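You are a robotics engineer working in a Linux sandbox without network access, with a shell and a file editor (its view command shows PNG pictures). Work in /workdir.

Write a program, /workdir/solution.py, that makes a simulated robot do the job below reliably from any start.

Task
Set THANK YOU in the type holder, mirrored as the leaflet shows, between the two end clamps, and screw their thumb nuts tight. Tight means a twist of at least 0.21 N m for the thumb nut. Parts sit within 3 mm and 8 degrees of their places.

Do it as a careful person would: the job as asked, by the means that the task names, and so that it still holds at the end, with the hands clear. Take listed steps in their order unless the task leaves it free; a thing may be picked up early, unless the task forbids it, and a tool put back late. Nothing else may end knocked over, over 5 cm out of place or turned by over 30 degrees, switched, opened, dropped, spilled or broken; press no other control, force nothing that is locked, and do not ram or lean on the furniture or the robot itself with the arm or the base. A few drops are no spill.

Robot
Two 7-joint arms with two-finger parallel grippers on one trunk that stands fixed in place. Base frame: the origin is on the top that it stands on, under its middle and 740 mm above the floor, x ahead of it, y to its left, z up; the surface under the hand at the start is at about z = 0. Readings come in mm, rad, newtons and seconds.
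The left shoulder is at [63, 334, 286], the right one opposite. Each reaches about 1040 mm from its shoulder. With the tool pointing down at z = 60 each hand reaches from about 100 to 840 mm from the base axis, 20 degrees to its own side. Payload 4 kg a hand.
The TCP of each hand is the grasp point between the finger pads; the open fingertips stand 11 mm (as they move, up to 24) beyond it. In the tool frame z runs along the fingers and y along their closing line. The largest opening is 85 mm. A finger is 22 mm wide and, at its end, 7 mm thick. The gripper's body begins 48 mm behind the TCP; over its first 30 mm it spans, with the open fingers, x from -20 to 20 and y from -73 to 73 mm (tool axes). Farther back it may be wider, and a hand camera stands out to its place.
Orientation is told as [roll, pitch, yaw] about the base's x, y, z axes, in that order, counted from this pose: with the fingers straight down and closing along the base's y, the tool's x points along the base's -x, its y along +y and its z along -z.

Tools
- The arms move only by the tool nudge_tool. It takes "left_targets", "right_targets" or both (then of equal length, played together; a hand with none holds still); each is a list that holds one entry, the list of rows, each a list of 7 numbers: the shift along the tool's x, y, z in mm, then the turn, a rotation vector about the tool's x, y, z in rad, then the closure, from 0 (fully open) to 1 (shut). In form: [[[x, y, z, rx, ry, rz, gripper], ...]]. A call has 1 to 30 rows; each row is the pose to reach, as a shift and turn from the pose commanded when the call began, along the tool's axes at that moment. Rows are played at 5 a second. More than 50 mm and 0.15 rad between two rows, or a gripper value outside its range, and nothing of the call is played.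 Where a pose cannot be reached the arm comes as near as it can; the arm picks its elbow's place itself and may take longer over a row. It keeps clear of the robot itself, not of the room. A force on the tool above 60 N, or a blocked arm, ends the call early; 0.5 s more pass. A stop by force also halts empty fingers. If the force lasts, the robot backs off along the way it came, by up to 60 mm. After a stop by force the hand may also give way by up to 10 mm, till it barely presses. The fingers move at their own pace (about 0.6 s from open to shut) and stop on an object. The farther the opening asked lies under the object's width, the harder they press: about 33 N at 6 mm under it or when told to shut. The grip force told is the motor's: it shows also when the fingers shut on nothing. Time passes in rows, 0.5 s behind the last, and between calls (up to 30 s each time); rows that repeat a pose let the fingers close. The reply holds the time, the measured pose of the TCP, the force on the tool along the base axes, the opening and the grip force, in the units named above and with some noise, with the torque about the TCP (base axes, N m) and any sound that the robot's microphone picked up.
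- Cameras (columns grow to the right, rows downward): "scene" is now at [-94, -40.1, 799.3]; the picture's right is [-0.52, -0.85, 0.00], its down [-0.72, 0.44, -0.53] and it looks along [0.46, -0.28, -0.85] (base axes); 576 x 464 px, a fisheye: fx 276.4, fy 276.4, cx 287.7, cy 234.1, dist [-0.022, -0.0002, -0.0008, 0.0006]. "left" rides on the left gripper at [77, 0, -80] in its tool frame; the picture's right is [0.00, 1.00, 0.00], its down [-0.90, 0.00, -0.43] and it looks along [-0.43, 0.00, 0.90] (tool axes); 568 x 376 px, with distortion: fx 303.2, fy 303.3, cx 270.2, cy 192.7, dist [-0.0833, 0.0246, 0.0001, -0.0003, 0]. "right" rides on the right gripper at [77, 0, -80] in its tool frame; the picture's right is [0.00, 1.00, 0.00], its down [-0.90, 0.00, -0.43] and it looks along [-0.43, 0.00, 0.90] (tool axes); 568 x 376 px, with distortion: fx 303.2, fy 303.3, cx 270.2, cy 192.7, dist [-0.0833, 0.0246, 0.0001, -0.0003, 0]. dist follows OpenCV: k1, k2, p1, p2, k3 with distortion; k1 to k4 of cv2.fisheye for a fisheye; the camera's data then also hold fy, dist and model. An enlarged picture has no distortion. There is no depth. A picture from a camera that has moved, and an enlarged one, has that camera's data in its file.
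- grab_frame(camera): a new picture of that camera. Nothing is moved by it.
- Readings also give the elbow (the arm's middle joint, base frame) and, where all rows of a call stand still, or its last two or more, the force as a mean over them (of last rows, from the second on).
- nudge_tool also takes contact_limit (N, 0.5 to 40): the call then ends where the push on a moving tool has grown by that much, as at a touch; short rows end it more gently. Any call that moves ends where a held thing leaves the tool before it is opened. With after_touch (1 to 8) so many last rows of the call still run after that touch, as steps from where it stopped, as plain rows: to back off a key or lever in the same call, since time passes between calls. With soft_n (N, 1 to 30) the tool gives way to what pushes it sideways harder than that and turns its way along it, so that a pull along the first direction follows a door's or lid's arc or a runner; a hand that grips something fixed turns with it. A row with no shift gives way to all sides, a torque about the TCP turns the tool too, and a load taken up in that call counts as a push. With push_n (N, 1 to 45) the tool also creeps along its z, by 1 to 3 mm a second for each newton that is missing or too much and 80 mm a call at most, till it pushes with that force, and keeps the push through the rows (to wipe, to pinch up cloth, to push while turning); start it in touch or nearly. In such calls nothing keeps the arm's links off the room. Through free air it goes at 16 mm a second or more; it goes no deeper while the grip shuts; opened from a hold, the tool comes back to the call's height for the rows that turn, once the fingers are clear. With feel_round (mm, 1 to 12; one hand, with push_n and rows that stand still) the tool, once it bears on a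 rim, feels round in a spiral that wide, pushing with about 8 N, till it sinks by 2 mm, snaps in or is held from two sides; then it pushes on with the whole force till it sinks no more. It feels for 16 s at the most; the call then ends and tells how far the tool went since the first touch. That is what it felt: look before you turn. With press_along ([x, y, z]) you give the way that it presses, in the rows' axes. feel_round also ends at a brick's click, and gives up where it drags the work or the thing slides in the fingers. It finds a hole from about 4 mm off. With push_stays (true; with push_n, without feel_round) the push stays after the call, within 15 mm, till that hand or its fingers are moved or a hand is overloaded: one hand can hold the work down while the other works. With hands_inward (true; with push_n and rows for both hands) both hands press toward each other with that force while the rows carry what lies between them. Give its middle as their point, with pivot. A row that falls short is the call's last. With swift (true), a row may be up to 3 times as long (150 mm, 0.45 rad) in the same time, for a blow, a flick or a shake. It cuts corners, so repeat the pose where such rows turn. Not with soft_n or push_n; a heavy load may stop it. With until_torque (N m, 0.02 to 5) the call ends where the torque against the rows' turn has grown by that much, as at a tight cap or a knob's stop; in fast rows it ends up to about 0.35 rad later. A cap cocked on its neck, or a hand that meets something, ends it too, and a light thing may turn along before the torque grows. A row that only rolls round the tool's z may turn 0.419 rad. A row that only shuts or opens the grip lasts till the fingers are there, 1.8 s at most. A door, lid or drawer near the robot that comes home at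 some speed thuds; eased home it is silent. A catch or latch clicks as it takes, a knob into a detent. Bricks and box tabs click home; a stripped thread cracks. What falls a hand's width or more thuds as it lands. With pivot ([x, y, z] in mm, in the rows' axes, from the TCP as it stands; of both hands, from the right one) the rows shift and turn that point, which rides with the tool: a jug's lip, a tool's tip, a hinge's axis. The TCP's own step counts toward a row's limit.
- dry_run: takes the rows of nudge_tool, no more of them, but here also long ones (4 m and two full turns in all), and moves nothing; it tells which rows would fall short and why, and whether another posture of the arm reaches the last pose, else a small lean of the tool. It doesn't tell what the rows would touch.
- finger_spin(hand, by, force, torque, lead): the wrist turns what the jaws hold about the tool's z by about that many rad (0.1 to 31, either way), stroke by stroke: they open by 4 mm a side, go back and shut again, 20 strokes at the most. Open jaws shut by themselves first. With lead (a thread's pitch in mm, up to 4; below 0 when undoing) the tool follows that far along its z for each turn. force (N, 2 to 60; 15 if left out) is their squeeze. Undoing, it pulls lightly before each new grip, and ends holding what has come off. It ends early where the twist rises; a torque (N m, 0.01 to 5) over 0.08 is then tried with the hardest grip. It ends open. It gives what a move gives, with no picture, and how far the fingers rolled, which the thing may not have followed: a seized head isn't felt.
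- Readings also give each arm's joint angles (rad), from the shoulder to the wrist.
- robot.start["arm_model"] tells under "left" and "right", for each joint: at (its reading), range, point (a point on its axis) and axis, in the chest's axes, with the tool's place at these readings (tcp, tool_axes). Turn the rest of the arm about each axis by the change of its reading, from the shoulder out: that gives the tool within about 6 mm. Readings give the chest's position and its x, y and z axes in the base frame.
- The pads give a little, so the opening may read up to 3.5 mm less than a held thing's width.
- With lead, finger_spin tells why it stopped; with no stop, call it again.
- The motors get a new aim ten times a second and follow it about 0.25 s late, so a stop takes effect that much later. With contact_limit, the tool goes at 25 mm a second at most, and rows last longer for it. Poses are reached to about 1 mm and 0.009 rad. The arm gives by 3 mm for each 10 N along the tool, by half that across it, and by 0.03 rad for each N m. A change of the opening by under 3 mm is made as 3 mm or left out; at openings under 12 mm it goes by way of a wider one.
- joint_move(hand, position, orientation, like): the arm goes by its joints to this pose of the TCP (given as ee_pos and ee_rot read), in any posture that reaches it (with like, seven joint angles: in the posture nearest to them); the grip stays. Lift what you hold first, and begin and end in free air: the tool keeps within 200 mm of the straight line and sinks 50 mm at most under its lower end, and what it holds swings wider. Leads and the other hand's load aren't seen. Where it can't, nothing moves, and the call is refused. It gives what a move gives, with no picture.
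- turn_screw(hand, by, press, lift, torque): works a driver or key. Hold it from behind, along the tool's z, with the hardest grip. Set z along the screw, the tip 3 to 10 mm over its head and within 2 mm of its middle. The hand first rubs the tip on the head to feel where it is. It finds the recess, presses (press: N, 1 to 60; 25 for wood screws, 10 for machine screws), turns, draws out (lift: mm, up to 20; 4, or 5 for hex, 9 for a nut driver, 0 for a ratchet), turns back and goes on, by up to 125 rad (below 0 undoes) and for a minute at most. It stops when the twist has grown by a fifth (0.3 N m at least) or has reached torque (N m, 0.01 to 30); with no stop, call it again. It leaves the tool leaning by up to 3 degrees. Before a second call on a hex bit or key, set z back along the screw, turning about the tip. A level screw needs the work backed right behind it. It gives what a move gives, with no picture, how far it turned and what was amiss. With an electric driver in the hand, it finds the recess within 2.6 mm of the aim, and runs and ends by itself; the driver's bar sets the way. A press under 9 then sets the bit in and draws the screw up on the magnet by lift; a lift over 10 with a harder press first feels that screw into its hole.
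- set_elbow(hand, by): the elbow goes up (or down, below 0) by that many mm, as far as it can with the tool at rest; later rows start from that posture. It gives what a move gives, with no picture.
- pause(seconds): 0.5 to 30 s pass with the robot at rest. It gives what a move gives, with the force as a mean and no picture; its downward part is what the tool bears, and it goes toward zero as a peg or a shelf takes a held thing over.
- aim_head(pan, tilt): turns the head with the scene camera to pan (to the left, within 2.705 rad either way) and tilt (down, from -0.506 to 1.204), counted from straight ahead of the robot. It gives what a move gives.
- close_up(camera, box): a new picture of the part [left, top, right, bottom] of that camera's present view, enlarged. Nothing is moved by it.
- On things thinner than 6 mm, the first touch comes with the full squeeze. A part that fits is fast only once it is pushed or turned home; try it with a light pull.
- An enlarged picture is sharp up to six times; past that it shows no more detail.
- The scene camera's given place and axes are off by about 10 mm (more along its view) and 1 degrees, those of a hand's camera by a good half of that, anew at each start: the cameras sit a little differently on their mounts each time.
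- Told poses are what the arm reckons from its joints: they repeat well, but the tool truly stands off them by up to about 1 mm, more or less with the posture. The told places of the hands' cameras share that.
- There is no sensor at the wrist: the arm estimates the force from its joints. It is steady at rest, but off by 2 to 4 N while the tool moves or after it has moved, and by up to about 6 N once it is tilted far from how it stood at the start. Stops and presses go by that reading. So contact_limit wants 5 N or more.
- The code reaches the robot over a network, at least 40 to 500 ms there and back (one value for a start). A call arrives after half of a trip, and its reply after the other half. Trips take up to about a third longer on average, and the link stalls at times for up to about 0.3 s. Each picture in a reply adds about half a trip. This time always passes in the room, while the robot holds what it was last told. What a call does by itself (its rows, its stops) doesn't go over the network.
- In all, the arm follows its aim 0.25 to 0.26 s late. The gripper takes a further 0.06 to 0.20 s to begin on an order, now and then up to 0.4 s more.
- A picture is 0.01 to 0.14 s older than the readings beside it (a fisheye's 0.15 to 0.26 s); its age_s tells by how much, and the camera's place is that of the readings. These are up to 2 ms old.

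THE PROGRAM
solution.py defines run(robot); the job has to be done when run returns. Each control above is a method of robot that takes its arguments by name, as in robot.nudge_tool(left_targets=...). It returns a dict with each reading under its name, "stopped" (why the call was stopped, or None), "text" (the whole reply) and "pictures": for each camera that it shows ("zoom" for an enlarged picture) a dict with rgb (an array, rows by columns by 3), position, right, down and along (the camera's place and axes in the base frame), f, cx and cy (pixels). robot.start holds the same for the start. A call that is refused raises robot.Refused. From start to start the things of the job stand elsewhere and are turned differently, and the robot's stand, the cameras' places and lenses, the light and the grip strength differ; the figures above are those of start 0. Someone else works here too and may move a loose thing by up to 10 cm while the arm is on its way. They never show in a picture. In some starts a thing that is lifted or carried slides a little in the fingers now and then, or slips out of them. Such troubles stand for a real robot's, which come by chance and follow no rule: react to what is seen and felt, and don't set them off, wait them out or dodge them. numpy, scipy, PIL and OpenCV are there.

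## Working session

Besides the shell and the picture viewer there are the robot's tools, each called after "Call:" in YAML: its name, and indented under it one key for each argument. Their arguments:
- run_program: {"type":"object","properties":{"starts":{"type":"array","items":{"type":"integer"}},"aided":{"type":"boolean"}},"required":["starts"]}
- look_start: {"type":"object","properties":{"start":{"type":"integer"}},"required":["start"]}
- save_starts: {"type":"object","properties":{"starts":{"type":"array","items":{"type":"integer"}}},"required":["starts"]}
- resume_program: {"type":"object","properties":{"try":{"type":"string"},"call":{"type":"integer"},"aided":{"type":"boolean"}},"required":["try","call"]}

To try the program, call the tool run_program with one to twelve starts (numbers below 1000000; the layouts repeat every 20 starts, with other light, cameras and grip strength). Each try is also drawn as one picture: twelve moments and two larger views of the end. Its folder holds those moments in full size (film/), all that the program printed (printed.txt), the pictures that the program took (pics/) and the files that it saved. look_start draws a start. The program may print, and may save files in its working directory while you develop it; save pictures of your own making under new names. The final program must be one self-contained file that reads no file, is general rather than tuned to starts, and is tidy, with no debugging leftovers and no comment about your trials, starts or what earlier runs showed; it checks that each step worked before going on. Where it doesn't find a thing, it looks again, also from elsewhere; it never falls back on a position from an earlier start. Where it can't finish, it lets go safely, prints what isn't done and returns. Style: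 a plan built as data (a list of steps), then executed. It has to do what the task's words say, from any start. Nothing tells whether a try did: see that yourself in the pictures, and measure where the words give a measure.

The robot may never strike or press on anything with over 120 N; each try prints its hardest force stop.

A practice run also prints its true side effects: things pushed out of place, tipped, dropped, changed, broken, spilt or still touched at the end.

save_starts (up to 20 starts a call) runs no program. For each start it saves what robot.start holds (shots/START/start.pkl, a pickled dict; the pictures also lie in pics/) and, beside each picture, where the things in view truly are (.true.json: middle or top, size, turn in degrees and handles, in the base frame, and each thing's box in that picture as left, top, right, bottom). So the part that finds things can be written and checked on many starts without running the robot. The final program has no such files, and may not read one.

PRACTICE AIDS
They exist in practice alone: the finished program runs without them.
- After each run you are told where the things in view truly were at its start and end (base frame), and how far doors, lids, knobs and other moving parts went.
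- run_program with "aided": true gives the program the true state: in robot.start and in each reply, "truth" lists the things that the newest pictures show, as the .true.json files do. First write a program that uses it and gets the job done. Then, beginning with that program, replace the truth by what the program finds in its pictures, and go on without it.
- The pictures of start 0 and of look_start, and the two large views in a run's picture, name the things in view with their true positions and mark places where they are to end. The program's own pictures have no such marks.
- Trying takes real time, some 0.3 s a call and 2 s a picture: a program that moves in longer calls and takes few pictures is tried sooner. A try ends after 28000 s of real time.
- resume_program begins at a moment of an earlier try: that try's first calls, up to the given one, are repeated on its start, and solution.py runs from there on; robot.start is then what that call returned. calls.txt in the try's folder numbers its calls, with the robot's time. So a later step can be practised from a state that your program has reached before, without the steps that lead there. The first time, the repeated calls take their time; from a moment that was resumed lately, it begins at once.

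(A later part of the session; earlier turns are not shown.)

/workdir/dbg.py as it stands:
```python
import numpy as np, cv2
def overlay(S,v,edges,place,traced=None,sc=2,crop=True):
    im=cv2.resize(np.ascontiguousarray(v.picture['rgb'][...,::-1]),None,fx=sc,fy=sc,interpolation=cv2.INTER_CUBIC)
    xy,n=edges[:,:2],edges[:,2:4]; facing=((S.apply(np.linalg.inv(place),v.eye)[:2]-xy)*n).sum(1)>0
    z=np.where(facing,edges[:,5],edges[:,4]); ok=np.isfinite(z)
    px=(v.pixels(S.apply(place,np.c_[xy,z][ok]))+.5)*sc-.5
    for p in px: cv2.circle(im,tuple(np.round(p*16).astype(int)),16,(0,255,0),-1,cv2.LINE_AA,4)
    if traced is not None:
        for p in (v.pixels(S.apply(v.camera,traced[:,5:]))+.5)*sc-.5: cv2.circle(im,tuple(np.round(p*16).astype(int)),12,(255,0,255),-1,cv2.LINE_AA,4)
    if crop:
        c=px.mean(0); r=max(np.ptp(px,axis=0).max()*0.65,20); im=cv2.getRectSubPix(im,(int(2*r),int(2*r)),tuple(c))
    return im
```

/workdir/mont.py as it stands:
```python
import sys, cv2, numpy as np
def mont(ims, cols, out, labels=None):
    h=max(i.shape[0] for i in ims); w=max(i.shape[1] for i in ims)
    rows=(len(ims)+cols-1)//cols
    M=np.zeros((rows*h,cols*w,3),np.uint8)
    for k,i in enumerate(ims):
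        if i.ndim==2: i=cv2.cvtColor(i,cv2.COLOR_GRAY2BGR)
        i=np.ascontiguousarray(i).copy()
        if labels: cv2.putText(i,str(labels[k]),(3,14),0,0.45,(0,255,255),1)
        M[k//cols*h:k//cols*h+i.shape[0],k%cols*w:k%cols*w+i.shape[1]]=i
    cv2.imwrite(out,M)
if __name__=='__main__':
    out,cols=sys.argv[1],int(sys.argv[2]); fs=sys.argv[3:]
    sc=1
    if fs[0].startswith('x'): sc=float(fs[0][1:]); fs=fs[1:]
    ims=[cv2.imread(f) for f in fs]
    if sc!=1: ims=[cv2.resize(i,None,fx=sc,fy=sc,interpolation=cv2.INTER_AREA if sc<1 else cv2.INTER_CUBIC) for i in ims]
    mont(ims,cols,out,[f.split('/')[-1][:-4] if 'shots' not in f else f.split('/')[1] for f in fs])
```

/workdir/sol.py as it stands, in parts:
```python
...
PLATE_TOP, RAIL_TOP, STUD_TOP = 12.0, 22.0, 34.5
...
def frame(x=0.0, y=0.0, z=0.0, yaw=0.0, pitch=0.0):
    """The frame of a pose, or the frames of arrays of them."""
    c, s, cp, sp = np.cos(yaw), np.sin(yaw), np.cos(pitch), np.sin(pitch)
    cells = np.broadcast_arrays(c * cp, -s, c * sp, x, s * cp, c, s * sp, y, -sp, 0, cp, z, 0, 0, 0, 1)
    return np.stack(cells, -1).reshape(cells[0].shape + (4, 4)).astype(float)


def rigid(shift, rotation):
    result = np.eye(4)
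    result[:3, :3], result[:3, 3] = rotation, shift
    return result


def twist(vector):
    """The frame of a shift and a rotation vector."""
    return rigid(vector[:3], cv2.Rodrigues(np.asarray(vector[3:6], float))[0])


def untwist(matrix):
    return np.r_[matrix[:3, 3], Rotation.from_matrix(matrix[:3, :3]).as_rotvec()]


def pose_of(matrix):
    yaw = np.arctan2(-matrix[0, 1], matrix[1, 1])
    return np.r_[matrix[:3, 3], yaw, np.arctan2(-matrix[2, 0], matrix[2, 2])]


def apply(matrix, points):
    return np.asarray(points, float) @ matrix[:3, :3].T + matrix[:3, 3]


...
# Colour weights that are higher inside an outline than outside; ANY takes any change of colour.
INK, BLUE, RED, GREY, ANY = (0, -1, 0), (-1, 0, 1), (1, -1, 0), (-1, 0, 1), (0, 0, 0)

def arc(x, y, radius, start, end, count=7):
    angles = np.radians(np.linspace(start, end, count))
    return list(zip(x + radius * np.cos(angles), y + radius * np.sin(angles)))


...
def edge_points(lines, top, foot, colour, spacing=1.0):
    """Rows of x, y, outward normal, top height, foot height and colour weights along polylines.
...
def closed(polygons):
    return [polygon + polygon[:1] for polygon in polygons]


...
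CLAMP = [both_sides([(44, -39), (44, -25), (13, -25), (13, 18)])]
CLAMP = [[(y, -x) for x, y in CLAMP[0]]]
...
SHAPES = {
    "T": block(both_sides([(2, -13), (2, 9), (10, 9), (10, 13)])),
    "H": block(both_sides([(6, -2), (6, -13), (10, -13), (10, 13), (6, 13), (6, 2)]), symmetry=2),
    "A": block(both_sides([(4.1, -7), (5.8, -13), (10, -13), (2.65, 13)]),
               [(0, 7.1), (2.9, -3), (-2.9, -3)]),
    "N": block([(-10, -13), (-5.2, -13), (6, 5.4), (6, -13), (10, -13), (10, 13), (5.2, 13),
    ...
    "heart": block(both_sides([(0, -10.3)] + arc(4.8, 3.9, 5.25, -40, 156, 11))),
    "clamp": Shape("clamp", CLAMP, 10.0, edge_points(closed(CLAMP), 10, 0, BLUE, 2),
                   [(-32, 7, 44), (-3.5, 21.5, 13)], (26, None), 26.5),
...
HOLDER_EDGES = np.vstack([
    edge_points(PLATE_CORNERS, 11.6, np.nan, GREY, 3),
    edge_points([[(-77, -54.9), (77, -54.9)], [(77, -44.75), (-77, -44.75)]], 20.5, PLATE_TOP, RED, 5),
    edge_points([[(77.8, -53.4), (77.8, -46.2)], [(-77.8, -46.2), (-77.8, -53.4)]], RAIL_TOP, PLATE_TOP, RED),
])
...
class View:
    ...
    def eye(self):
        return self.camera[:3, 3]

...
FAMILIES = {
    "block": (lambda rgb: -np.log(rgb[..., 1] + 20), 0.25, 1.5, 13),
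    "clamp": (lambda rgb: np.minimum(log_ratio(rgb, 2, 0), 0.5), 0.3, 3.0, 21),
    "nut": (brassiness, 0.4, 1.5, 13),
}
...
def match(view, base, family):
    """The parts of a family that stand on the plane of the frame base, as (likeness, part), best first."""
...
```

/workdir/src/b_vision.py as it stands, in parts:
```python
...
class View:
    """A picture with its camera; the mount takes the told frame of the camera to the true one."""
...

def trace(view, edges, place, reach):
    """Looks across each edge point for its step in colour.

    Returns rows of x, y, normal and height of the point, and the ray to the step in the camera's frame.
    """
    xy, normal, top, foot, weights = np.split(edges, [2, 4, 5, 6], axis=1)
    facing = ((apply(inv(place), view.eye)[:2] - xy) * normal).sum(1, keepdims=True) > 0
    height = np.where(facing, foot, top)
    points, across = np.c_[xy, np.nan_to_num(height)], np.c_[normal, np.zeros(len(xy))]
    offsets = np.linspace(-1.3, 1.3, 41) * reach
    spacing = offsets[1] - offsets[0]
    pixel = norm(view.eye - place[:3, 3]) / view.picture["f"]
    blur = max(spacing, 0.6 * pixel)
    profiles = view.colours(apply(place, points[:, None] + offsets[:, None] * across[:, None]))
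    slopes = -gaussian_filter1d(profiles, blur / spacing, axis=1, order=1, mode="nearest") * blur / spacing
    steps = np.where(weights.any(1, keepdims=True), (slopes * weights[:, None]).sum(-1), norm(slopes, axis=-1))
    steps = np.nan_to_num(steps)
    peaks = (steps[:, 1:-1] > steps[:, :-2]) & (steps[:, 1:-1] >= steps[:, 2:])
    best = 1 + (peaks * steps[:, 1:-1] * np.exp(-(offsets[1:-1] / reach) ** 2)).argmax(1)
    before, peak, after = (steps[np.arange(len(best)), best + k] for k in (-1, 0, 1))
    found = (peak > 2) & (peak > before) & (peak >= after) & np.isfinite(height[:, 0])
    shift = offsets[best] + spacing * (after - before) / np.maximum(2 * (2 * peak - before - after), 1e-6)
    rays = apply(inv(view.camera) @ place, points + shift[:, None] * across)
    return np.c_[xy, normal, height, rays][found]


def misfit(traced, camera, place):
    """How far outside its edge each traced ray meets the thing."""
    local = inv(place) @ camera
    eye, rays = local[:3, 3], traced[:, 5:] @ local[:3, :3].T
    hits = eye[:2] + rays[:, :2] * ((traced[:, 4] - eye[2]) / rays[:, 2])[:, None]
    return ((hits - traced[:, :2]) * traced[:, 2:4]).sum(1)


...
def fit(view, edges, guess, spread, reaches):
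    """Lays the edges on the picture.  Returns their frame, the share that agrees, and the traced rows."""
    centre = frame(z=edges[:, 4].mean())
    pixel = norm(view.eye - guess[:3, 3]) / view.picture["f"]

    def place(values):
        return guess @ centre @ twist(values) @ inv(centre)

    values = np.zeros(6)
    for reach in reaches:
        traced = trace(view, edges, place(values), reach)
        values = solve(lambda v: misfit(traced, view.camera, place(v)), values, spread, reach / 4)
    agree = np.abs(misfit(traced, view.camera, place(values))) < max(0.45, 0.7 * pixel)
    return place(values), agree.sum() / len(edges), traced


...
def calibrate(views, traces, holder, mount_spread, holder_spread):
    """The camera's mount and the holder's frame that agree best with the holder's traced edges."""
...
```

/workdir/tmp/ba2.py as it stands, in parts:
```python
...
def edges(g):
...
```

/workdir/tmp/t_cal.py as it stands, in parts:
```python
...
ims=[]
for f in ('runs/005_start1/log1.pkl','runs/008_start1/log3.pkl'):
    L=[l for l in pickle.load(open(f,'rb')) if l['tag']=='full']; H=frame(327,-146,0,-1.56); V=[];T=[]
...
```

View /workdir/tmp/a.png

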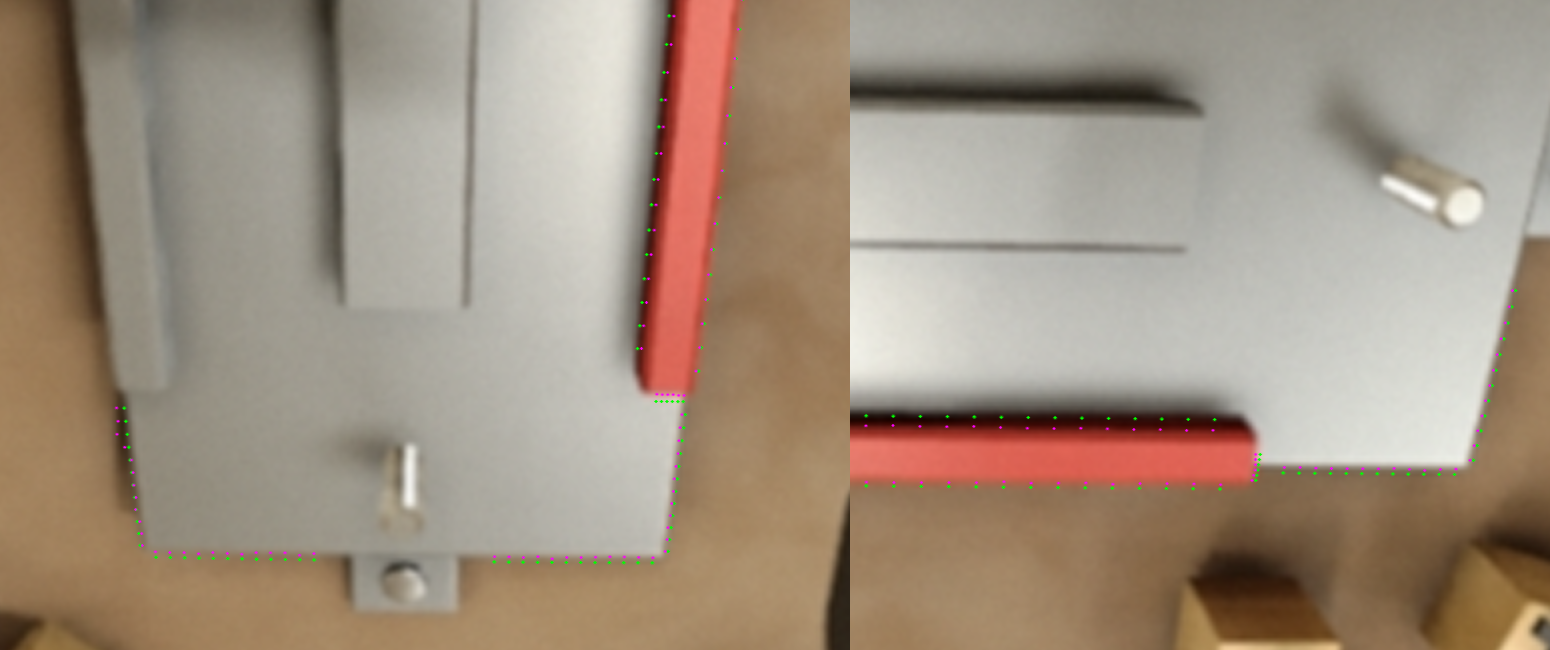

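```bash
cd /workdir && python3 - <<'E'
s=open('src/a_head.py').read()
s=s.replace("(1, -1, 0), (-1, 0, 1), (0, 0, 0)","(1, -1, 0), (-0.5, 0, 1), (0, 0, 0)")
s=s.replace("20.5, PLATE_TOP, RED, 5)","20.5, np.nan, RED, 3)").replace("RAIL_TOP, PLATE_TOP, RED)","RAIL_TOP, np.nan, RED)")
s=s.replace("""10.0, edge_points(closed(CLAMP), 10, 0, BLUE, 2),""","""10.0, np.vstack([edge_points(closed(CLAMP), 9.8, np.nan, BLUE, 2),
                                                    edge_points([arc(0, 0, 4.6, 360, 0, 25)], 10, 10, ANY)]),""")
open('src/a_head.py','w').write(s)
s=open('src/b_vision.py').read()
s=s.replace("""    agree = np.abs(misfit(traced, view.camera, place(values))) < max(0.45, 0.7 * pixel)
    return place(values), agree.sum() / len(edges), traced""","""    agree = np.abs(misfit(traced, view.camera, place(values))) < max(0.5, 0.8 * pixel)
    return place(values), agree.sum() / np.isfinite(seen_height(view, edges, place(values))).sum(), traced""")
s=s.replace("""    xy, normal, top, foot, weights = np.split(edges, [2, 4, 5, 6], axis=1)
    facing = ((apply(inv(place), view.eye)[:2] - xy) * normal).sum(1, keepdims=True) > 0
    height = np.where(facing, foot, top)
""","""    xy, normal, weights, height = edges[:, :2], edges[:, 2:4], edges[:, 6:], seen_height(view, edges, place)
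""").replace("np.isfinite(height[:, 0])","np.isfinite(height)")
s=s.replace('''def trace(view''','''def seen_height(view, edges, place):
    """The height at which each edge point shows in the outline: its foot where it faces the camera."""
    facing = ((apply(inv(place), view.eye)[:2] - edges[:, :2]) * edges[:, 2:4]).sum(1) > 0
    return np.where(facing, edges[:, 5], edges[:, 4])


def trace(view''')
open('src/b_vision.py','w').write(s)
E
cat src/a_head.py src/b_vision.py > sol.py
cat > tmp/t_cal2.py <<'E'
import sys,json,time,pickle; sys.path.insert(0,'/workdir')
from sol import *
import sol
from mont import mont
from dbg import overlay
np.set_printoptions(suppress=True,linewidth=200)
def rep(v,tr,H):
    e=misfit(tr,v.camera,H); out=[]
    for nm,m in [('p-y',(tr[:,3]<-.5)&(abs(tr[:,0])>80)),('p+y',(tr[:,3]>.5)&(abs(tr[:,0])>80)),('p-x',(tr[:,2]<-.5)&(abs(tr[:,0])>80)),('p+x',(tr[:,2]>.5)&(abs(tr[:,0])>80)),
       ('r-y',(tr[:,3]<-.5)&(abs(tr[:,0])<80)),('r+y',(tr[:,3]>.5)&(abs(tr[:,0])<80)),('r-x',(tr[:,2]<-.5)&(abs(tr[:,0])<80)),('r+x',(tr[:,2]>.5)&(abs(tr[:,0])<80))]:
        out.append(f'{nm} {np.median(e[m]):5.2f}' if m.sum()>2 else f'{nm}      ')
    return ' '.join(out)
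for f,tags in (('runs/005_start1/log1.pkl',('full',)),('runs/005_start1/log1.pkl',('holder',)),('runs/008_start1/log3.pkl',('full',))):
    L=[l for l in pickle.load(open(f,'rb')) if l['tag'] in tags]; H=frame(324.4,-149.7,0,-1.5727)
    M=twist([1.2,2.75,-5.03,0.008,0.0081,-0.0107] if '005' in f else [-4.00,1.46,8.19,-0.0072,-0.0006,-0.0052])
    for it in range(2):
        V=[View(l['pic'],M) for l in L]; T=[trace(v,HOLDER_EDGES,H,2.5) for v in V]
        M,H,e=calibrate(V,T,H,[8,8,8,.015,.015,.015],[20,20,.001,.0001,.0001,.05])
    print(untwist(M).round(4),pose_of(H).round(4),e)
    for l,tr in list(zip(L,T))[::1 if 'full' in tags else 2]: v=View(l['pic'],M); print(apply(inv(H),v.eye).round(),rep(v,tr,H))
E
python3 tmp/t_cal2.py
```

```text
[ 0.7079  4.073  -5.6631  0.0101  0.008  -0.0033] [ 324.2983 -149.6713   -0.0001   -1.5801   -0.    ] 0.2278968754977569
[ -3. -50. 258.] p-y -0.42 p+y -0.05 p-x -0.11 p+x -0.04 r-y -0.32 r+y  0.53 r-x -0.33 r+x  0.03
[ 27. -30. 219.] p-y -0.42 p+y -0.27 p-x -0.43 p+x -0.08 r-y -0.15 r+y       r-x -0.41 r+x      
[ 39.  -3. 218.] p-y -0.72 p+y -0.27 p-x -0.60 p+x       r-y -0.23 r+y       r-x -0.44 r+x      
[ 26.  28. 219.] p-y -0.78 p+y  0.05 p-x -0.08 p+x -0.27 r-y -0.01 r+y       r-x  0.03 r+x -0.34
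[ -1.  39. 219.] p-y -0.82 p+y  0.08 p-x -0.25 p+x -0.25 r-y  0.05 r+y       r-x -0.08 r+x -0.22
[-56.  -4. 257.] p-y -0.36 p+y -0.56 p-x  0.63 p+x       r-y  0.12 r+y       r-x  0.47 r+x -1.12
[-33. -30. 218.] p-y -0.47 p+y  0.04 p-x  0.27 p+x -0.36 r-y -0.16 r+y       r-x       r+x -0.30
[  -1. -122.  187.] p-y       p+y -1.39 p-x -0.02 p+x -0.07 r-y       r+y -0.54 r-x -0.40 r+x  0.23
[ 0.9328  4.3668 -5.8199  0.0124  0.0062 -0.0029] [ 324.4102 -149.6676   -0.0001   -1.5809   -0.    ] 0.1457260393284086
[ -3. -50. 258.] p-y -0.48 p+y -0.09 p-x       p+x -0.02 r-y -0.14 r+y  0.24 r-x       r+x  0.20
[ -3. -50. 258.] p-y -0.40 p+y  0.02 p-x -0.05 p+x       r-y -0.12 r+y  0.23 r-x -0.11 r+x      
[ 26. -31. 220.] p-y -0.43 p+y -0.07 p-x -0.29 p+x       r-y -0.01 r+y       r-x -0.24 r+x      
[ 39.  -3. 218.] p-y       p+y       p-x       p+x       r-y -0.15 r+y       r-x       r+x      
[ 39.  -3. 218.] p-y -0.73 p+y -0.15 p-x -0.53 p+x       r-y -0.19 r+y       r-x -0.26 r+x      
[ 26.  28. 219.] p-y -0.53 p+y  0.16 p-x  0.04 p+x       r-y  0.16 r+y       r-x       r+x -0.13
[ -1.  39. 219.] p-y -0.64 p+y  0.27 p-x       p+x -0.16 r-y  0.07 r+y       r-x       r+x -0.10
[ -1.  39. 219.] p-y -0.71 p+y  0.13 p-x -0.14 p+x       r-y  0.10 r+y       r-x -0.10 r+x      
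[-56.  -5. 257.] p-y       p+y       p-x       p+x       r-y  0.19 r+y       r-x       r+x      
[-33. -29. 218.] p-y -0.61 p+y  0.01 p-x       p+x -0.30 r-y -0.10 r+y       r-x       r+x -0.15
[-33. -29. 218.] p-y       p+y  0.14 p-x  0.50 p+x       r-y -0.02 r+y       r-x       r+x      
[  -1. -122.  187.] p-y       p+y -1.26 p-x       p+x       r-y       r+y -0.65 r-x       r+x      
[-4.5676  2.4072  8.5883 -0.0056  0.0016 -0.0032] [ 322.6536 -150.5248   -0.       -1.575    -0.    ] 0.09336661663087881
[-68.   6. 373.] p-y       p+y -0.31 p-x  0.07 p+x  0.01 r-y       r+y       r-x       r+x      
[-202.  -11.  279.] p-y       p+y -0.11 p-x       p+x       r-y       r+y       r-x       r+x      
[ 70.  -3. 278.] p-y       p+y  0.32 p-x -0.24 p+x       r-y       r+y       r-x       r+x      
[-67. -43. 219.] p-y       p+y       p-x       p+x       r-y       r+y       r-x       r+x      
[-57.  94. 416.] p-y -0.56 p+y       p-x  0.25 p+x  0.13 r-y       r+y       r-x -0.17 r+x      
[  1.  73. 346.] p-y -0.46 p+y       p-x -0.01 p+x       r-y  0.33 r+y       r-x -0.21 r+x      
[-136.   51.  346.] p-y -0.79 p+y -0.16 p-x       p+x  0.01 r-y -0.03 r+y       r-x       r+x  0.23
[-47.  -6. 293.] p-y       p+y -0.08 p-x -0.12 p+x       r-y       r+y       r-x       r+x      
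[-90.  -7. 295.] p-y       p+y -0.04 p-x  0.02 p+x -0.14 r-y       r+y       r-x       r+x      
```

```bash
cd /workdir && python3 - <<'E'
s=open('src/a_head.py').read()
s=s.replace("55.7","55.4").replace("-54.9","-55.1")
open('src/a_head.py','w').write(s)
E
cat src/a_head.py src/b_vision.py > sol.py
cat > tmp/t_hand.py <<'E'
import sys,json,time,pickle; sys.path.insert(0,'/workdir')
from sol import *
import sol
from mont import mont
from dbg import overlay
np.set_printoptions(suppress=True,linewidth=200)
L=pickle.load(open('runs/012_start1/log7.pkl','rb'))
M=twist([0.9,4.2,-5.8,0.0115,0.007,-0.007])
ims=[]
for i,l in enumerate(L):
    what,st=(l['tag'].split()+[''])[:2]
    if what not in('clamp','t','nut') or st=='after': continue
    kind={'t':'T'}.get(what,what); sh=SHAPES[kind]; r=l['read']
    Hn=rigid(r['right_ee_pos'],Rotation.from_euler('xyz',r['right_ee_rot']).as_matrix())
    g={'clamp':26.9,'T':36.8,'nut':27.3}[kind]
    guess=Hn@frame(0,0,-g,pi) if st!='pre' else frame(*Hn[:2,3],0,r['right_ee_rot'][2]+pi)
    v=View(l['pic'],M); t=time.time()
    P,share,tr=fit(v,sh.edges,guess,[3,1,2,.01,.1,.02] if st!='pre' else [3,3,.7,.003,.003,.1],(3,1.5,1.2))
    print(l['tag'].ljust(12),'z' if 'dist' not in l['pic'] else 'f',untwist(inv(guess)@P).round(3),round(share,2),pose_of(P).round(2),(inv(Hn)@v.told)[:3,3].round(1),round(time.time()-t,2))
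    ims.append(cv2.resize(overlay(sol,v,sh.edges,P,tr,2 if 'dist' not in l['pic'] else 5),(300,300)))
mont(ims,6,'tmp/a.png')
E
python3 tmp/t_hand.py
```

```text
clamp pre    f [-1.815 -0.002 -2.058 -0.002 -0.004 -0.011] 1.0 [ 289.4  -501.65   -2.06   -1.31   -0.  ] [-76.5  -0.6  78.4] 0.05
clamp low    f [-1.31   1.256 -0.88  -0.002 -0.007 -0.02 ] 0.8 [ 289.22 -502.04   -0.89   -1.3    -0.01] [-76.7  -0.4  77.9] 0.03
clamp held   f [-1.514  0.317 -1.003 -0.003 -0.003 -0.016] 0.71 [ 289.05 -501.35   71.6    -1.31   -0.  ] [-76.8  -0.1  77.9] 0.04
clamp held   z [-1.254  0.153 -0.209 -0.003 -0.007 -0.014] 0.69 [ 288.96 -501.65   72.4    -1.31   -0.  ] [-76.8  -0.   78.1] 0.04
clamp hover  f [-1.641  0.832 -0.951 -0.002 -0.007 -0.013] 0.69 [ 324.73 -248.16   41.65   -1.58   -0.01] [-76.5  -0.4  78.3] 0.04
clamp hover  z [-1.774  0.889 -0.577  0.001 -0.008 -0.016] 0.66 [ 324.79 -248.02   42.02   -1.59   -0.01] [-76.5  -0.5  78.4] 0.04
clamp down   z [-2.161  0.785 -0.757  0.    -0.005 -0.017] 0.69 [ 325.19 -247.65   32.93   -1.59   -0.01] [-76.4  -0.4  78.3] 0.04
t pre        f [ 0.211 -2.077 -0.447 -0.    -0.    -0.008] 1.0 [ 558.74 -510.27   -0.45   -0.76   -0.  ] [-76.8  -0.7  77.9] 0.03
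t low        f [-1.638  1.275 -1.177  0.001  0.003 -0.004] 0.98 [ 558.1  -509.99   -1.19   -0.75   -0.  ] [-76.8  -0.8  77.6] 0.03
t held       f [-0.955  1.569 -0.296  0.001  0.007 -0.003] 0.99 [ 557.73 -509.05   62.51   -0.76    0.01] [-77.5  -1.   78.5] 0.03
t held       z [-1.868  1.456 -0.311 -0.003  0.04  -0.003] 0.71 [ 556.99 -508.51   62.49   -0.76    0.04] [-77.4  -1.1  78.2] 0.09
t hover      f [-1.032  0.754  0.03   0.002 -0.001 -0.005] 0.96 [ 354.18 -193.99   43.83   -1.57    0.  ] [-76.8  -0.2  78.5] 0.03
t hover      z [ 0.304  0.734  1.083 -0.002 -0.031 -0.001] 0.96 [ 354.16 -195.33   44.88   -1.57   -0.03] [-76.8  -0.2  78.6] 0.04
t down       z [-0.13   0.913  0.531 -0.002 -0.029  0.   ] 0.96 [ 354.8  -194.98   20.64   -1.58   -0.03] [-76.4  -0.4  77.9] 0.04
t slid       z [ 0.098  1.296  0.652 -0.002 -0.029  0.001] 0.95 [ 353.49 -197.9    21.55   -1.57   -0.03] [-76.7  -1.   77.9] 0.04
nut pre      f [-0.231  0.695 -0.258  0.    -0.     0.   ] 0.94 [ 401.16 -522.08   -0.26   -0.54   -0.  ] [-77.1  -0.6  78.2] 0.03
nut low      f [ 0.768  1.092 -0.143  0.001 -0.01   0.   ] 0.96 [ 401.37 -522.12   -0.14   -0.54   -0.01] [-77.4  -0.3  78.2] 0.03
nut held     f [-0.88   1.098 -1.055 -0.     0.005 -0.   ] 0.99 [ 399.72 -521.8    72.05   -0.55    0.  ] [-76.9  -0.6  77.7] 0.03
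nut held     z [-0.939  0.933 -0.915 -0.005  0.007  0.   ] 0.96 [ 399.58 -521.91   72.19   -0.55    0.01] [-76.9  -0.6  77.6] 0.03
nut hover    f [-1.559  0.752 -1.492 -0.002 -0.008 -0.   ] 0.97 [ 324.76 -248.03   40.71   -1.57   -0.  ] [-76.6  -0.3  78.3] 0.04
nut hover    z [-1.137  0.626 -0.45  -0.007 -0.004  0.   ] 0.97 [ 324.63 -248.45   41.76   -1.57    0.  ] [-76.5  -0.4  78.3] 0.04
nut down     z [-0.757  0.748 -0.714  0.001 -0.003 -0.   ] 0.99 [ 324.75 -249.23   28.69   -1.57    0.  ] [-76.5  -0.4  78.4] 0.03
```

View /workdir/tmp/a.png

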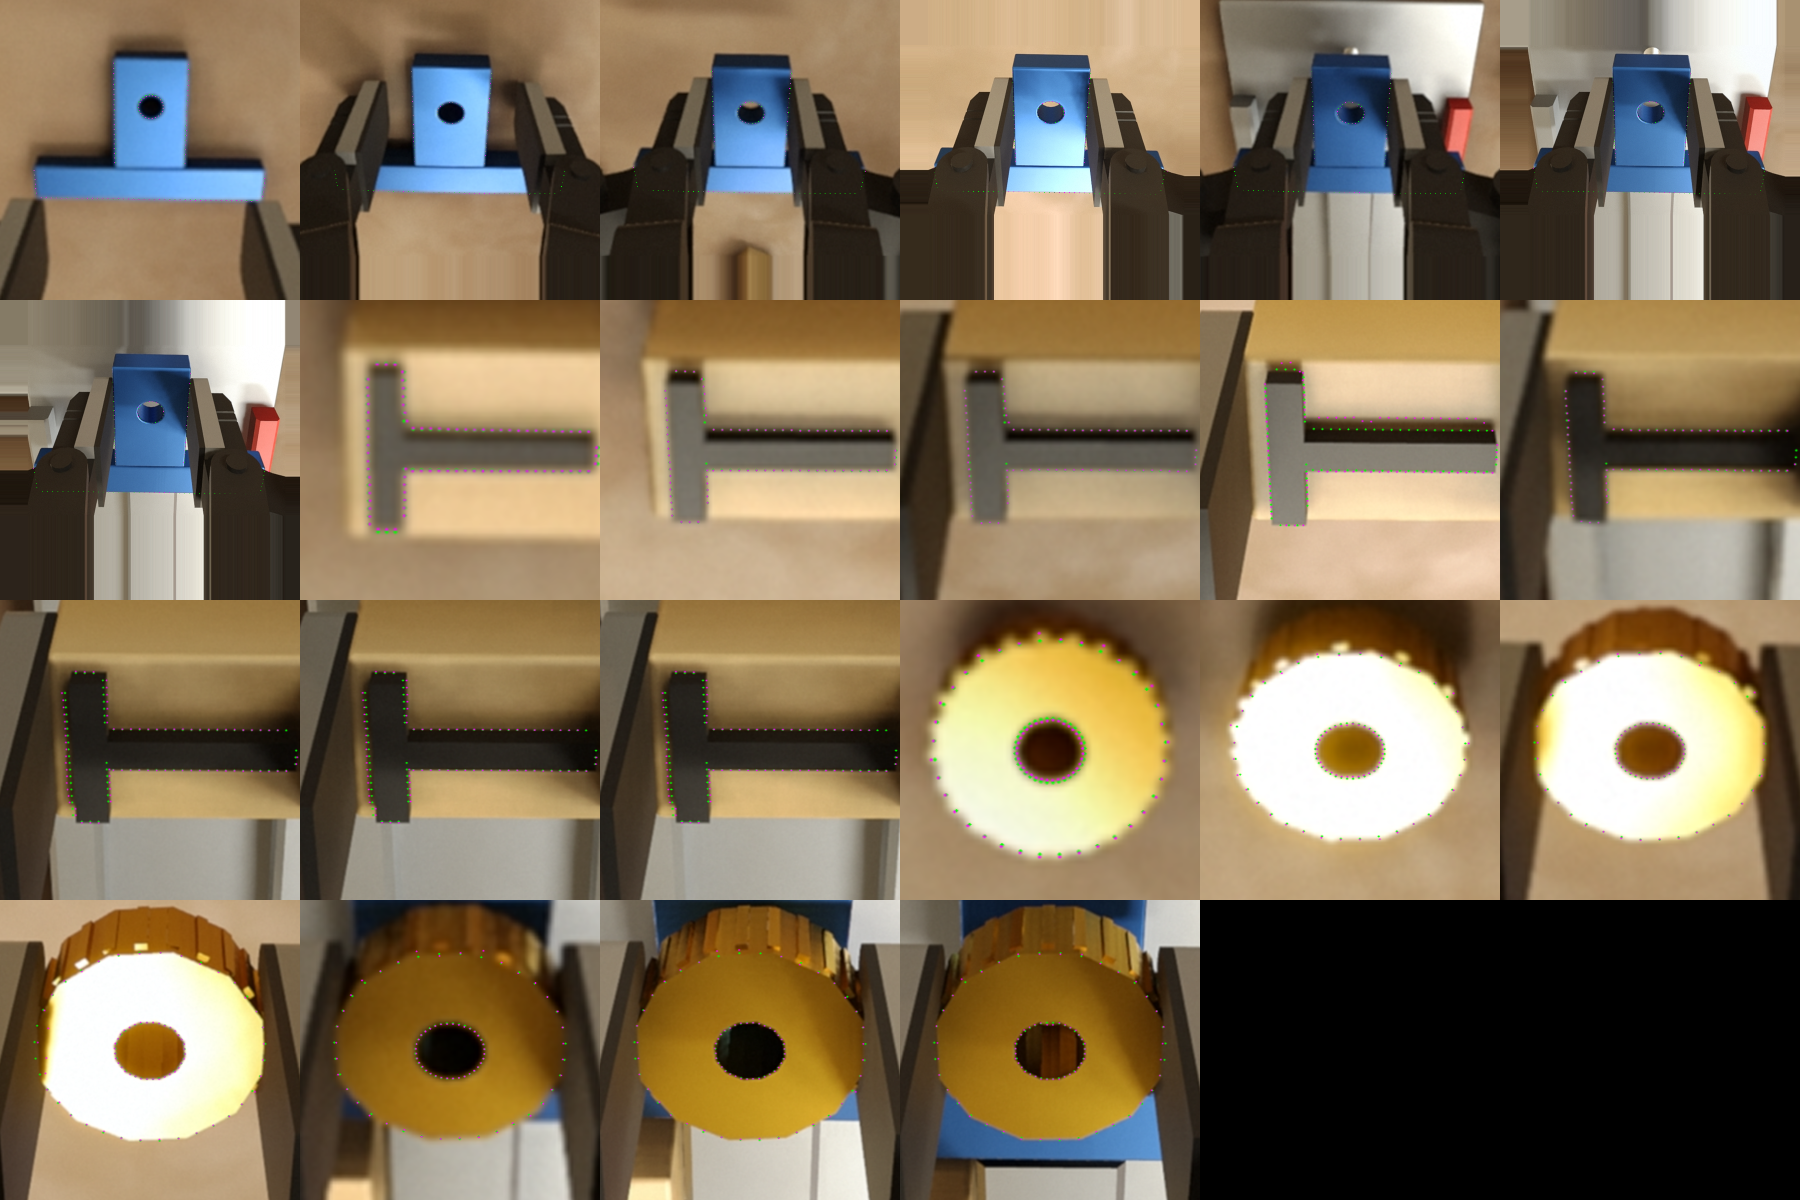

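```bash
cd /workdir && cat > tmp/t_hand2.py <<'E'
exec(open('tmp/t_hand.py').read().split('ims=[]')[0])
B=edge_points([[(12,-14),(12,14)],[(-12,14),(-12,-14)]],np.nan,0,ANY)
Tp=edge_points([[(12,-14),(12,14)],[(-12,14),(-12,-14)]],26.3,26.3,ANY)
for i,l in enumerate(L):
    what,st=(l['tag'].split()+[''])[:2]
    if what!='t' or st in('after','pre'): continue
    sh=SHAPES['T']; r=l['read']
    Hn=rigid(r['right_ee_pos'],Rotation.from_euler('xyz',r['right_ee_rot']).as_matrix()); guess=Hn@frame(0,0,-36.8,pi)
    v=View(l['pic'],M)
    P,share,tr=fit(v,sh.edges,guess,[3,1,.01,.001,.0001,.02],(3,1.5,1.2))
    tb=trace(v,B,P,1.5); tt=trace(v,Tp,P,1.5); e=misfit(tt,v.camera,P)
    print(l['tag'].ljust(12),'z' if 'dist' not in l['pic'] else 'f',untwist(inv(guess)@P).round(2),share, np.percentile(misfit(tb,v.camera,P),[25,50,75]).round(2),np.percentile(e[tt[:,0]>0],[25,50,75]).round(2),np.percentile(e[tt[:,0]<0],[25,50,75]).round(2))
E
python3 tmp/t_hand2.py
cat > tmp/t_det.py <<'E'
import sys,json,time,pickle; sys.path.insert(0,'/workdir')
from sol import *
np.set_printoptions(suppress=True,linewidth=200)
M,HH=pickle.load(open('tmp/scene_mounts.pkl','rb'))
def kind(t):
    n=t['name'].split(); return n[1].upper() if n[0]=='letter' else 'heart' if n[0]=='heart' else n[-1]
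for s in (0,1,2,3,4,5,6,7):
    d=pickle.load(open(f'shots/{s}/start.pkl','rb')); T=json.load(open(f'shots/{s}/pics/000_scene.true.json'))['things']
    for cam in ('left','right'):
        v=View(d['pictures'][cam],np.eye(4)); t=time.time(); out=[]
        for fam in FAMILIES:
            for lk,p in match(v,HH[s],fam):
                n=min(T,key=lambda t:norm(p.place[:2,3]-t['centre'][:2])); dd=norm(p.place[:2,3]-n['centre'][:2])
                if apply(inv(HH[s]),p.place[:3,3])[1]>150 and dd>30: continue
                out.append(f"{p.kind}:{lk:.2f}"+('' if dd<30 and kind(n)==p.kind else f"!{kind(n) if dd<30 else ''}"))
        print(s,cam,round(time.time()-t,1),' '.join(out),'|',[kind(t) for t in json.load(open(f'shots/{s}/pics/000_{cam}.true.json'))['things'] if 'box' in t])
E
python3 tmp/t_det.py
```

```text
t low        f [-0.61  1.1  -0.    0.   -0.   -0.  ] 0.9761904761904762 [-0.7  -0.65 -0.62] [-0.57 -0.53 -0.49] [-0.76 -0.74 -0.68]
t held       f [-0.53  1.5  -0.    0.    0.   -0.  ] 0.9880952380952381 [-0.68 -0.57 -0.53] [-0.54 -0.52 -0.5 ] [-0.78 -0.73 -0.64]
t held       z [-0.61  1.49 -0.    0.    0.   -0.  ] 0.9761904761904762 [-0.68 -0.66 -0.65] [-0.7  -0.47 -0.43] [-0.7  -0.68 -0.63]
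t hover      f [-1.09  0.71  0.    0.    0.   -0.  ] 0.9642857142857143 [-0.68 -0.64 -0.57] [-0.38 -0.29  0.64] [-0.61 -0.58 -0.51]
t hover      z [-1.4   0.91  0.   -0.   -0.   -0.  ] 0.9642857142857143 [-0.51 -0.5  -0.45] [0.48 0.5  0.57] [-0.64 -0.63 -0.54]
t down       z [-1.35  1.02 -0.   -0.   -0.   -0.  ] 0.9642857142857143 [-0.68 -0.66 -0.63] [0.35 0.4  0.49] [-0.69 -0.67 -0.63]
t slid       z [-1.21  1.41  0.   -0.   -0.   -0.  ] 0.9642857142857143 [-0.66 -0.64 -0.63] [0.39 0.44 0.5 ] [-0.68 -0.66 -0.61]
0 left 2.8 T:0.94 K:0.92 N:0.91 A:0.89 U:0.87 heart:0.82!A heart:0.82!K heart:0.82! heart:0.82!U heart:0.82! heart:0.81! heart:0.80! heart:0.79!O heart:0.79! heart:0.78! heart:0.78! heart:0.77! heart:0.77! heart:0.77! heart:0.75! heart:0.75! heart:0.75! heart:0.74! heart:0.74! heart:0.74! heart:0.73! heart:0.73! heart:0.73! heart:0.73!T heart:0.73! heart:0.72! heart:0.72! heart:0.72! heart:0.72! heart:0.72! heart:0.71! heart:0.71! heart:0.71! T:0.71! heart:0.70! heart:0.70!N heart:0.69! heart:0.68! heart:0.68! heart:0.68! heart:0.68! heart:0.67! heart:0.66!T heart:0.66! heart:0.65! heart:0.63! heart:0.61! heart:0.61! | ['T', 'H', 'A', 'N', 'K', 'Y', 'O', 'U', 'leaflet']
0 right 1.4 Y:0.90 A:0.89 heart:0.82! heart:0.82! heart:0.81! heart:0.81! heart:0.81! heart:0.80! heart:0.80! heart:0.80! heart:0.79! heart:0.78! heart:0.78! heart:0.77! heart:0.77!Y heart:0.77! heart:0.76! heart:0.76! heart:0.74! heart:0.74! heart:0.73! heart:0.73! heart:0.72! heart:0.72! heart:0.70!U T:0.68! T:0.68! heart:0.68! heart:0.67! heart:0.65!A T:0.64! heart:0.64! heart:0.64! T:0.64! heart:0.63!Y heart:0.63!Y Y:0.62! heart:0.61! clamp:0.95 nut:0.83 | ['A', 'K', 'Y', 'U', 'clamp', 'nut', 'leaflet']
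1 left 1.4 heart:0.95 heart:0.81!nut heart:0.81!H heart:0.79 heart:0.74!N heart:0.68!leaflet T:0.65!heart nut:0.93 | ['H', 'N', 'heart', 'nut', 'leaflet']
1 right 1.5 Y:0.94 T:0.92 heart:0.79!nut heart:0.77! heart:0.76! heart:0.76! heart:0.75! heart:0.75!Y heart:0.74! heart:0.72!Y heart:0.71! heart:0.71! Y:0.60!T nut:0.98 | ['T', 'Y', 'nut', 'leaflet']
2 left 1.3 O:0.88 H:0.78 heart:0.74! heart:0.73 heart:0.71!O heart:0.68! heart:0.62 | ['H', 'O', 'heart', 'leaflet']
2 right 2.7 U:0.91 H:0.90 Y:0.87 heart:0.84!U heart:0.78!nut heart:0.76! heart:0.75! T:0.75! heart:0.74! heart:0.74! heart:0.74! heart:0.74! heart:0.71! heart:0.71! heart:0.70! heart:0.69! heart:0.69! heart:0.69! heart:0.68! heart:0.68! heart:0.68! Y:0.67! T:0.66!nut heart:0.65! heart:0.64!Y heart:0.62!Y nut:0.93 | ['H', 'Y', 'O', 'U', 'nut', 'leaflet']
3 left 1.2 heart:0.96 heart:0.78! heart:0.78! heart:0.76! heart:0.74!leaflet heart:0.74 heart:0.70! heart:0.65!leaflet Y:0.62!nut nut:0.97 | ['heart', 'Y', 'nut', 'leaflet']
3 right 2.6 T:0.88 Y:0.87 U:0.85 heart:0.83! heart:0.78! heart:0.78! T:0.78!clamp T:0.77!clamp heart:0.77! heart:0.77! heart:0.77! heart:0.77! heart:0.76!T heart:0.76! heart:0.75! T:0.75! heart:0.75! heart:0.74!A heart:0.74! heart:0.73! heart:0.72! T:0.72! heart:0.71! heart:0.70!A heart:0.70! heart:0.70! heart:0.70! heart:0.69! heart:0.69!leaflet heart:0.67! T:0.67! heart:0.64! heart:0.64! heart:0.61! clamp:0.93 nut:0.96 | ['T', 'A', 'K', 'Y', 'U', 'heart', 'clamp', 'nut', 'leaflet']
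4 left 2.1 U:0.93 H:0.90 heart:0.84! heart:0.80! heart:0.78! heart:0.78!H heart:0.76! heart:0.75! heart:0.74! heart:0.74! heart:0.73! T:0.73! heart:0.70! heart:0.69! heart:0.62! nut:0.75 | ['H', 'A', 'N', 'U', 'nut', 'leaflet']
4 right 3.0 Y:0.95 U:0.95 H:0.92 A:0.91 O:0.91 T:0.91 N:0.90 K:0.89 heart:0.81! heart:0.79! heart:0.79! heart:0.77! heart:0.77! heart:0.76! heart:0.75! heart:0.74! heart:0.74! heart:0.73! heart:0.72! heart:0.71! heart:0.71! heart:0.70!T heart:0.70! heart:0.70! heart:0.70! heart:0.70!K heart:0.70! heart:0.70! heart:0.69!Y heart:0.69! heart:0.69! heart:0.68! heart:0.67! heart:0.66! T:0.66! heart:0.66! heart:0.65! T:0.65! T:0.64! heart:0.64!leaflet heart:0.64! T:0.63! T:0.62! heart:0.62! T:0.62! heart:0.62!U T:0.62! heart:0.62! heart:0.61! clamp:0.93 nut:0.77 | ['T', 'H', 'A', 'N', 'K', 'Y', 'O', 'U', 'clamp', 'nut', 'leaflet']
5 left 2.2 heart:0.98 heart:0.95 O:0.93 N:0.89 H:0.89 heart:0.84! heart:0.82! heart:0.82! heart:0.78!clamp heart:0.77! heart:0.76! heart:0.76! heart:0.75! heart:0.74! heart:0.73! heart:0.73! heart:0.72! T:0.72!clamp heart:0.71! heart:0.71! T:0.71! heart:0.69! heart:0.69!leaflet heart:0.69! T:0.69! heart:0.68! Y:0.67! heart:0.67!nut heart:0.67! heart:0.66!N U:0.66! heart:0.65! heart:0.64!H T:0.64! heart:0.64! T:0.64! T:0.63! T:0.62!heart heart:0.62!O T:0.61! clamp:0.94 nut:0.81 | ['H', 'N', 'heart', 'O', 'U', 'heart', 'clamp', 'nut', 'leaflet']
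5 right 3.4 heart:0.96 heart:0.94 U:0.93 O:0.92 A:0.90 T:0.90 N:0.87 heart:0.82!H heart:0.80! heart:0.80!nut heart:0.77! heart:0.77! heart:0.77! heart:0.77! heart:0.76!H heart:0.76!O heart:0.76! heart:0.76!H heart:0.75! heart:0.75! heart:0.75! heart:0.75! heart:0.74! heart:0.74! heart:0.74! heart:0.73! heart:0.73! heart:0.73!N Y:0.72! heart:0.72! heart:0.71! heart:0.71!U heart:0.71! heart:0.71! T:0.70! heart:0.70! heart:0.70! heart:0.69 heart:0.69! heart:0.68! heart:0.68!A heart:0.68! heart:0.67! heart:0.67! heart:0.67! A:0.66! heart:0.65! heart:0.64!nut heart:0.64 heart:0.62! nut:0.72 | ['T', 'H', 'A', 'N', 'heart', 'O', 'U', 'heart', 'clamp', 'nut', 'leaflet']
6 left 1.4 N:0.84 heart:0.75! heart:0.71! heart:0.69! K:0.61! T:0.60!leaflet | ['A', 'N', 'U', 'leaflet']
6 right 2.2 A:0.94 T:0.91 U:0.88 N:0.88 Y:0.87 heart:0.82! heart:0.81! heart:0.81! heart:0.80! heart:0.79! heart:0.79! heart:0.78! heart:0.77! heart:0.76! heart:0.76! heart:0.75! heart:0.75! heart:0.75! heart:0.74! heart:0.73! heart:0.73! T:0.72! heart:0.72! heart:0.72! heart:0.72! heart:0.71! heart:0.71! heart:0.70!T heart:0.70!T heart:0.70! heart:0.70! heart:0.69! heart:0.68! heart:0.68! heart:0.68! heart:0.68! T:0.67! heart:0.66! heart:0.64!Y heart:0.63!Y heart:0.63!T A:0.62! T:0.61! clamp:0.92 nut:0.96 | ['T', 'A', 'N', 'Y', 'U', 'clamp', 'nut', 'leaflet']
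7 left 2.1 N:0.92 heart:0.92 heart:0.92 H:0.90 K:0.89 O:0.89 T:0.87 heart:0.82! heart:0.80! heart:0.79! heart:0.79! heart:0.78! heart:0.77! heart:0.77! heart:0.77!leaflet heart:0.77! heart:0.76! heart:0.76! heart:0.74!K heart:0.73! heart:0.73! T:0.72! heart:0.72! heart:0.72! heart:0.71! heart:0.71! heart:0.71! Y:0.71! heart:0.71! Y:0.71! heart:0.70! heart:0.69! T:0.69! heart:0.69! heart:0.68! heart:0.68! heart:0.66! T:0.66! Y:0.66! T:0.65! heart:0.65! Y:0.65! heart:0.65! heart:0.64! heart:0.64! Y:0.64! heart:0.62!H heart:0.62! heart:0.60!clamp T:0.60! heart:0.60! clamp:0.94 nut:0.90 | ['T', 'H', 'N', 'K', 'heart', 'O', 'heart', 'clamp', 'nut', 'leaflet']
7 right 1.9 heart:0.93 K:0.90 H:0.88 O:0.87 heart:0.83! heart:0.82! heart:0.80! T:0.79! heart:0.79! heart:0.78!nut heart:0.78! heart:0.78! heart:0.78! heart:0.78! heart:0.78! heart:0.77! heart:0.77! heart:0.77! heart:0.76! heart:0.75! heart:0.75! heart:0.73! heart:0.73! heart:0.72! heart:0.71! heart:0.71! heart:0.71! Y:0.70! heart:0.70! heart:0.70!K heart:0.70! heart:0.69! heart:0.69! heart:0.68! heart:0.68! heart:0.67! heart:0.67! heart:0.67! heart:0.67! T:0.67! heart:0.66! heart:0.66! heart:0.65!leaflet heart:0.65! heart:0.65!nut heart:0.64! heart:0.62! heart:0.61!nut nut:0.92 nut:0.71 | ['T', 'H', 'A', 'K', 'heart', 'O', 'heart', 'nut', 'nut', 'leaflet']
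```

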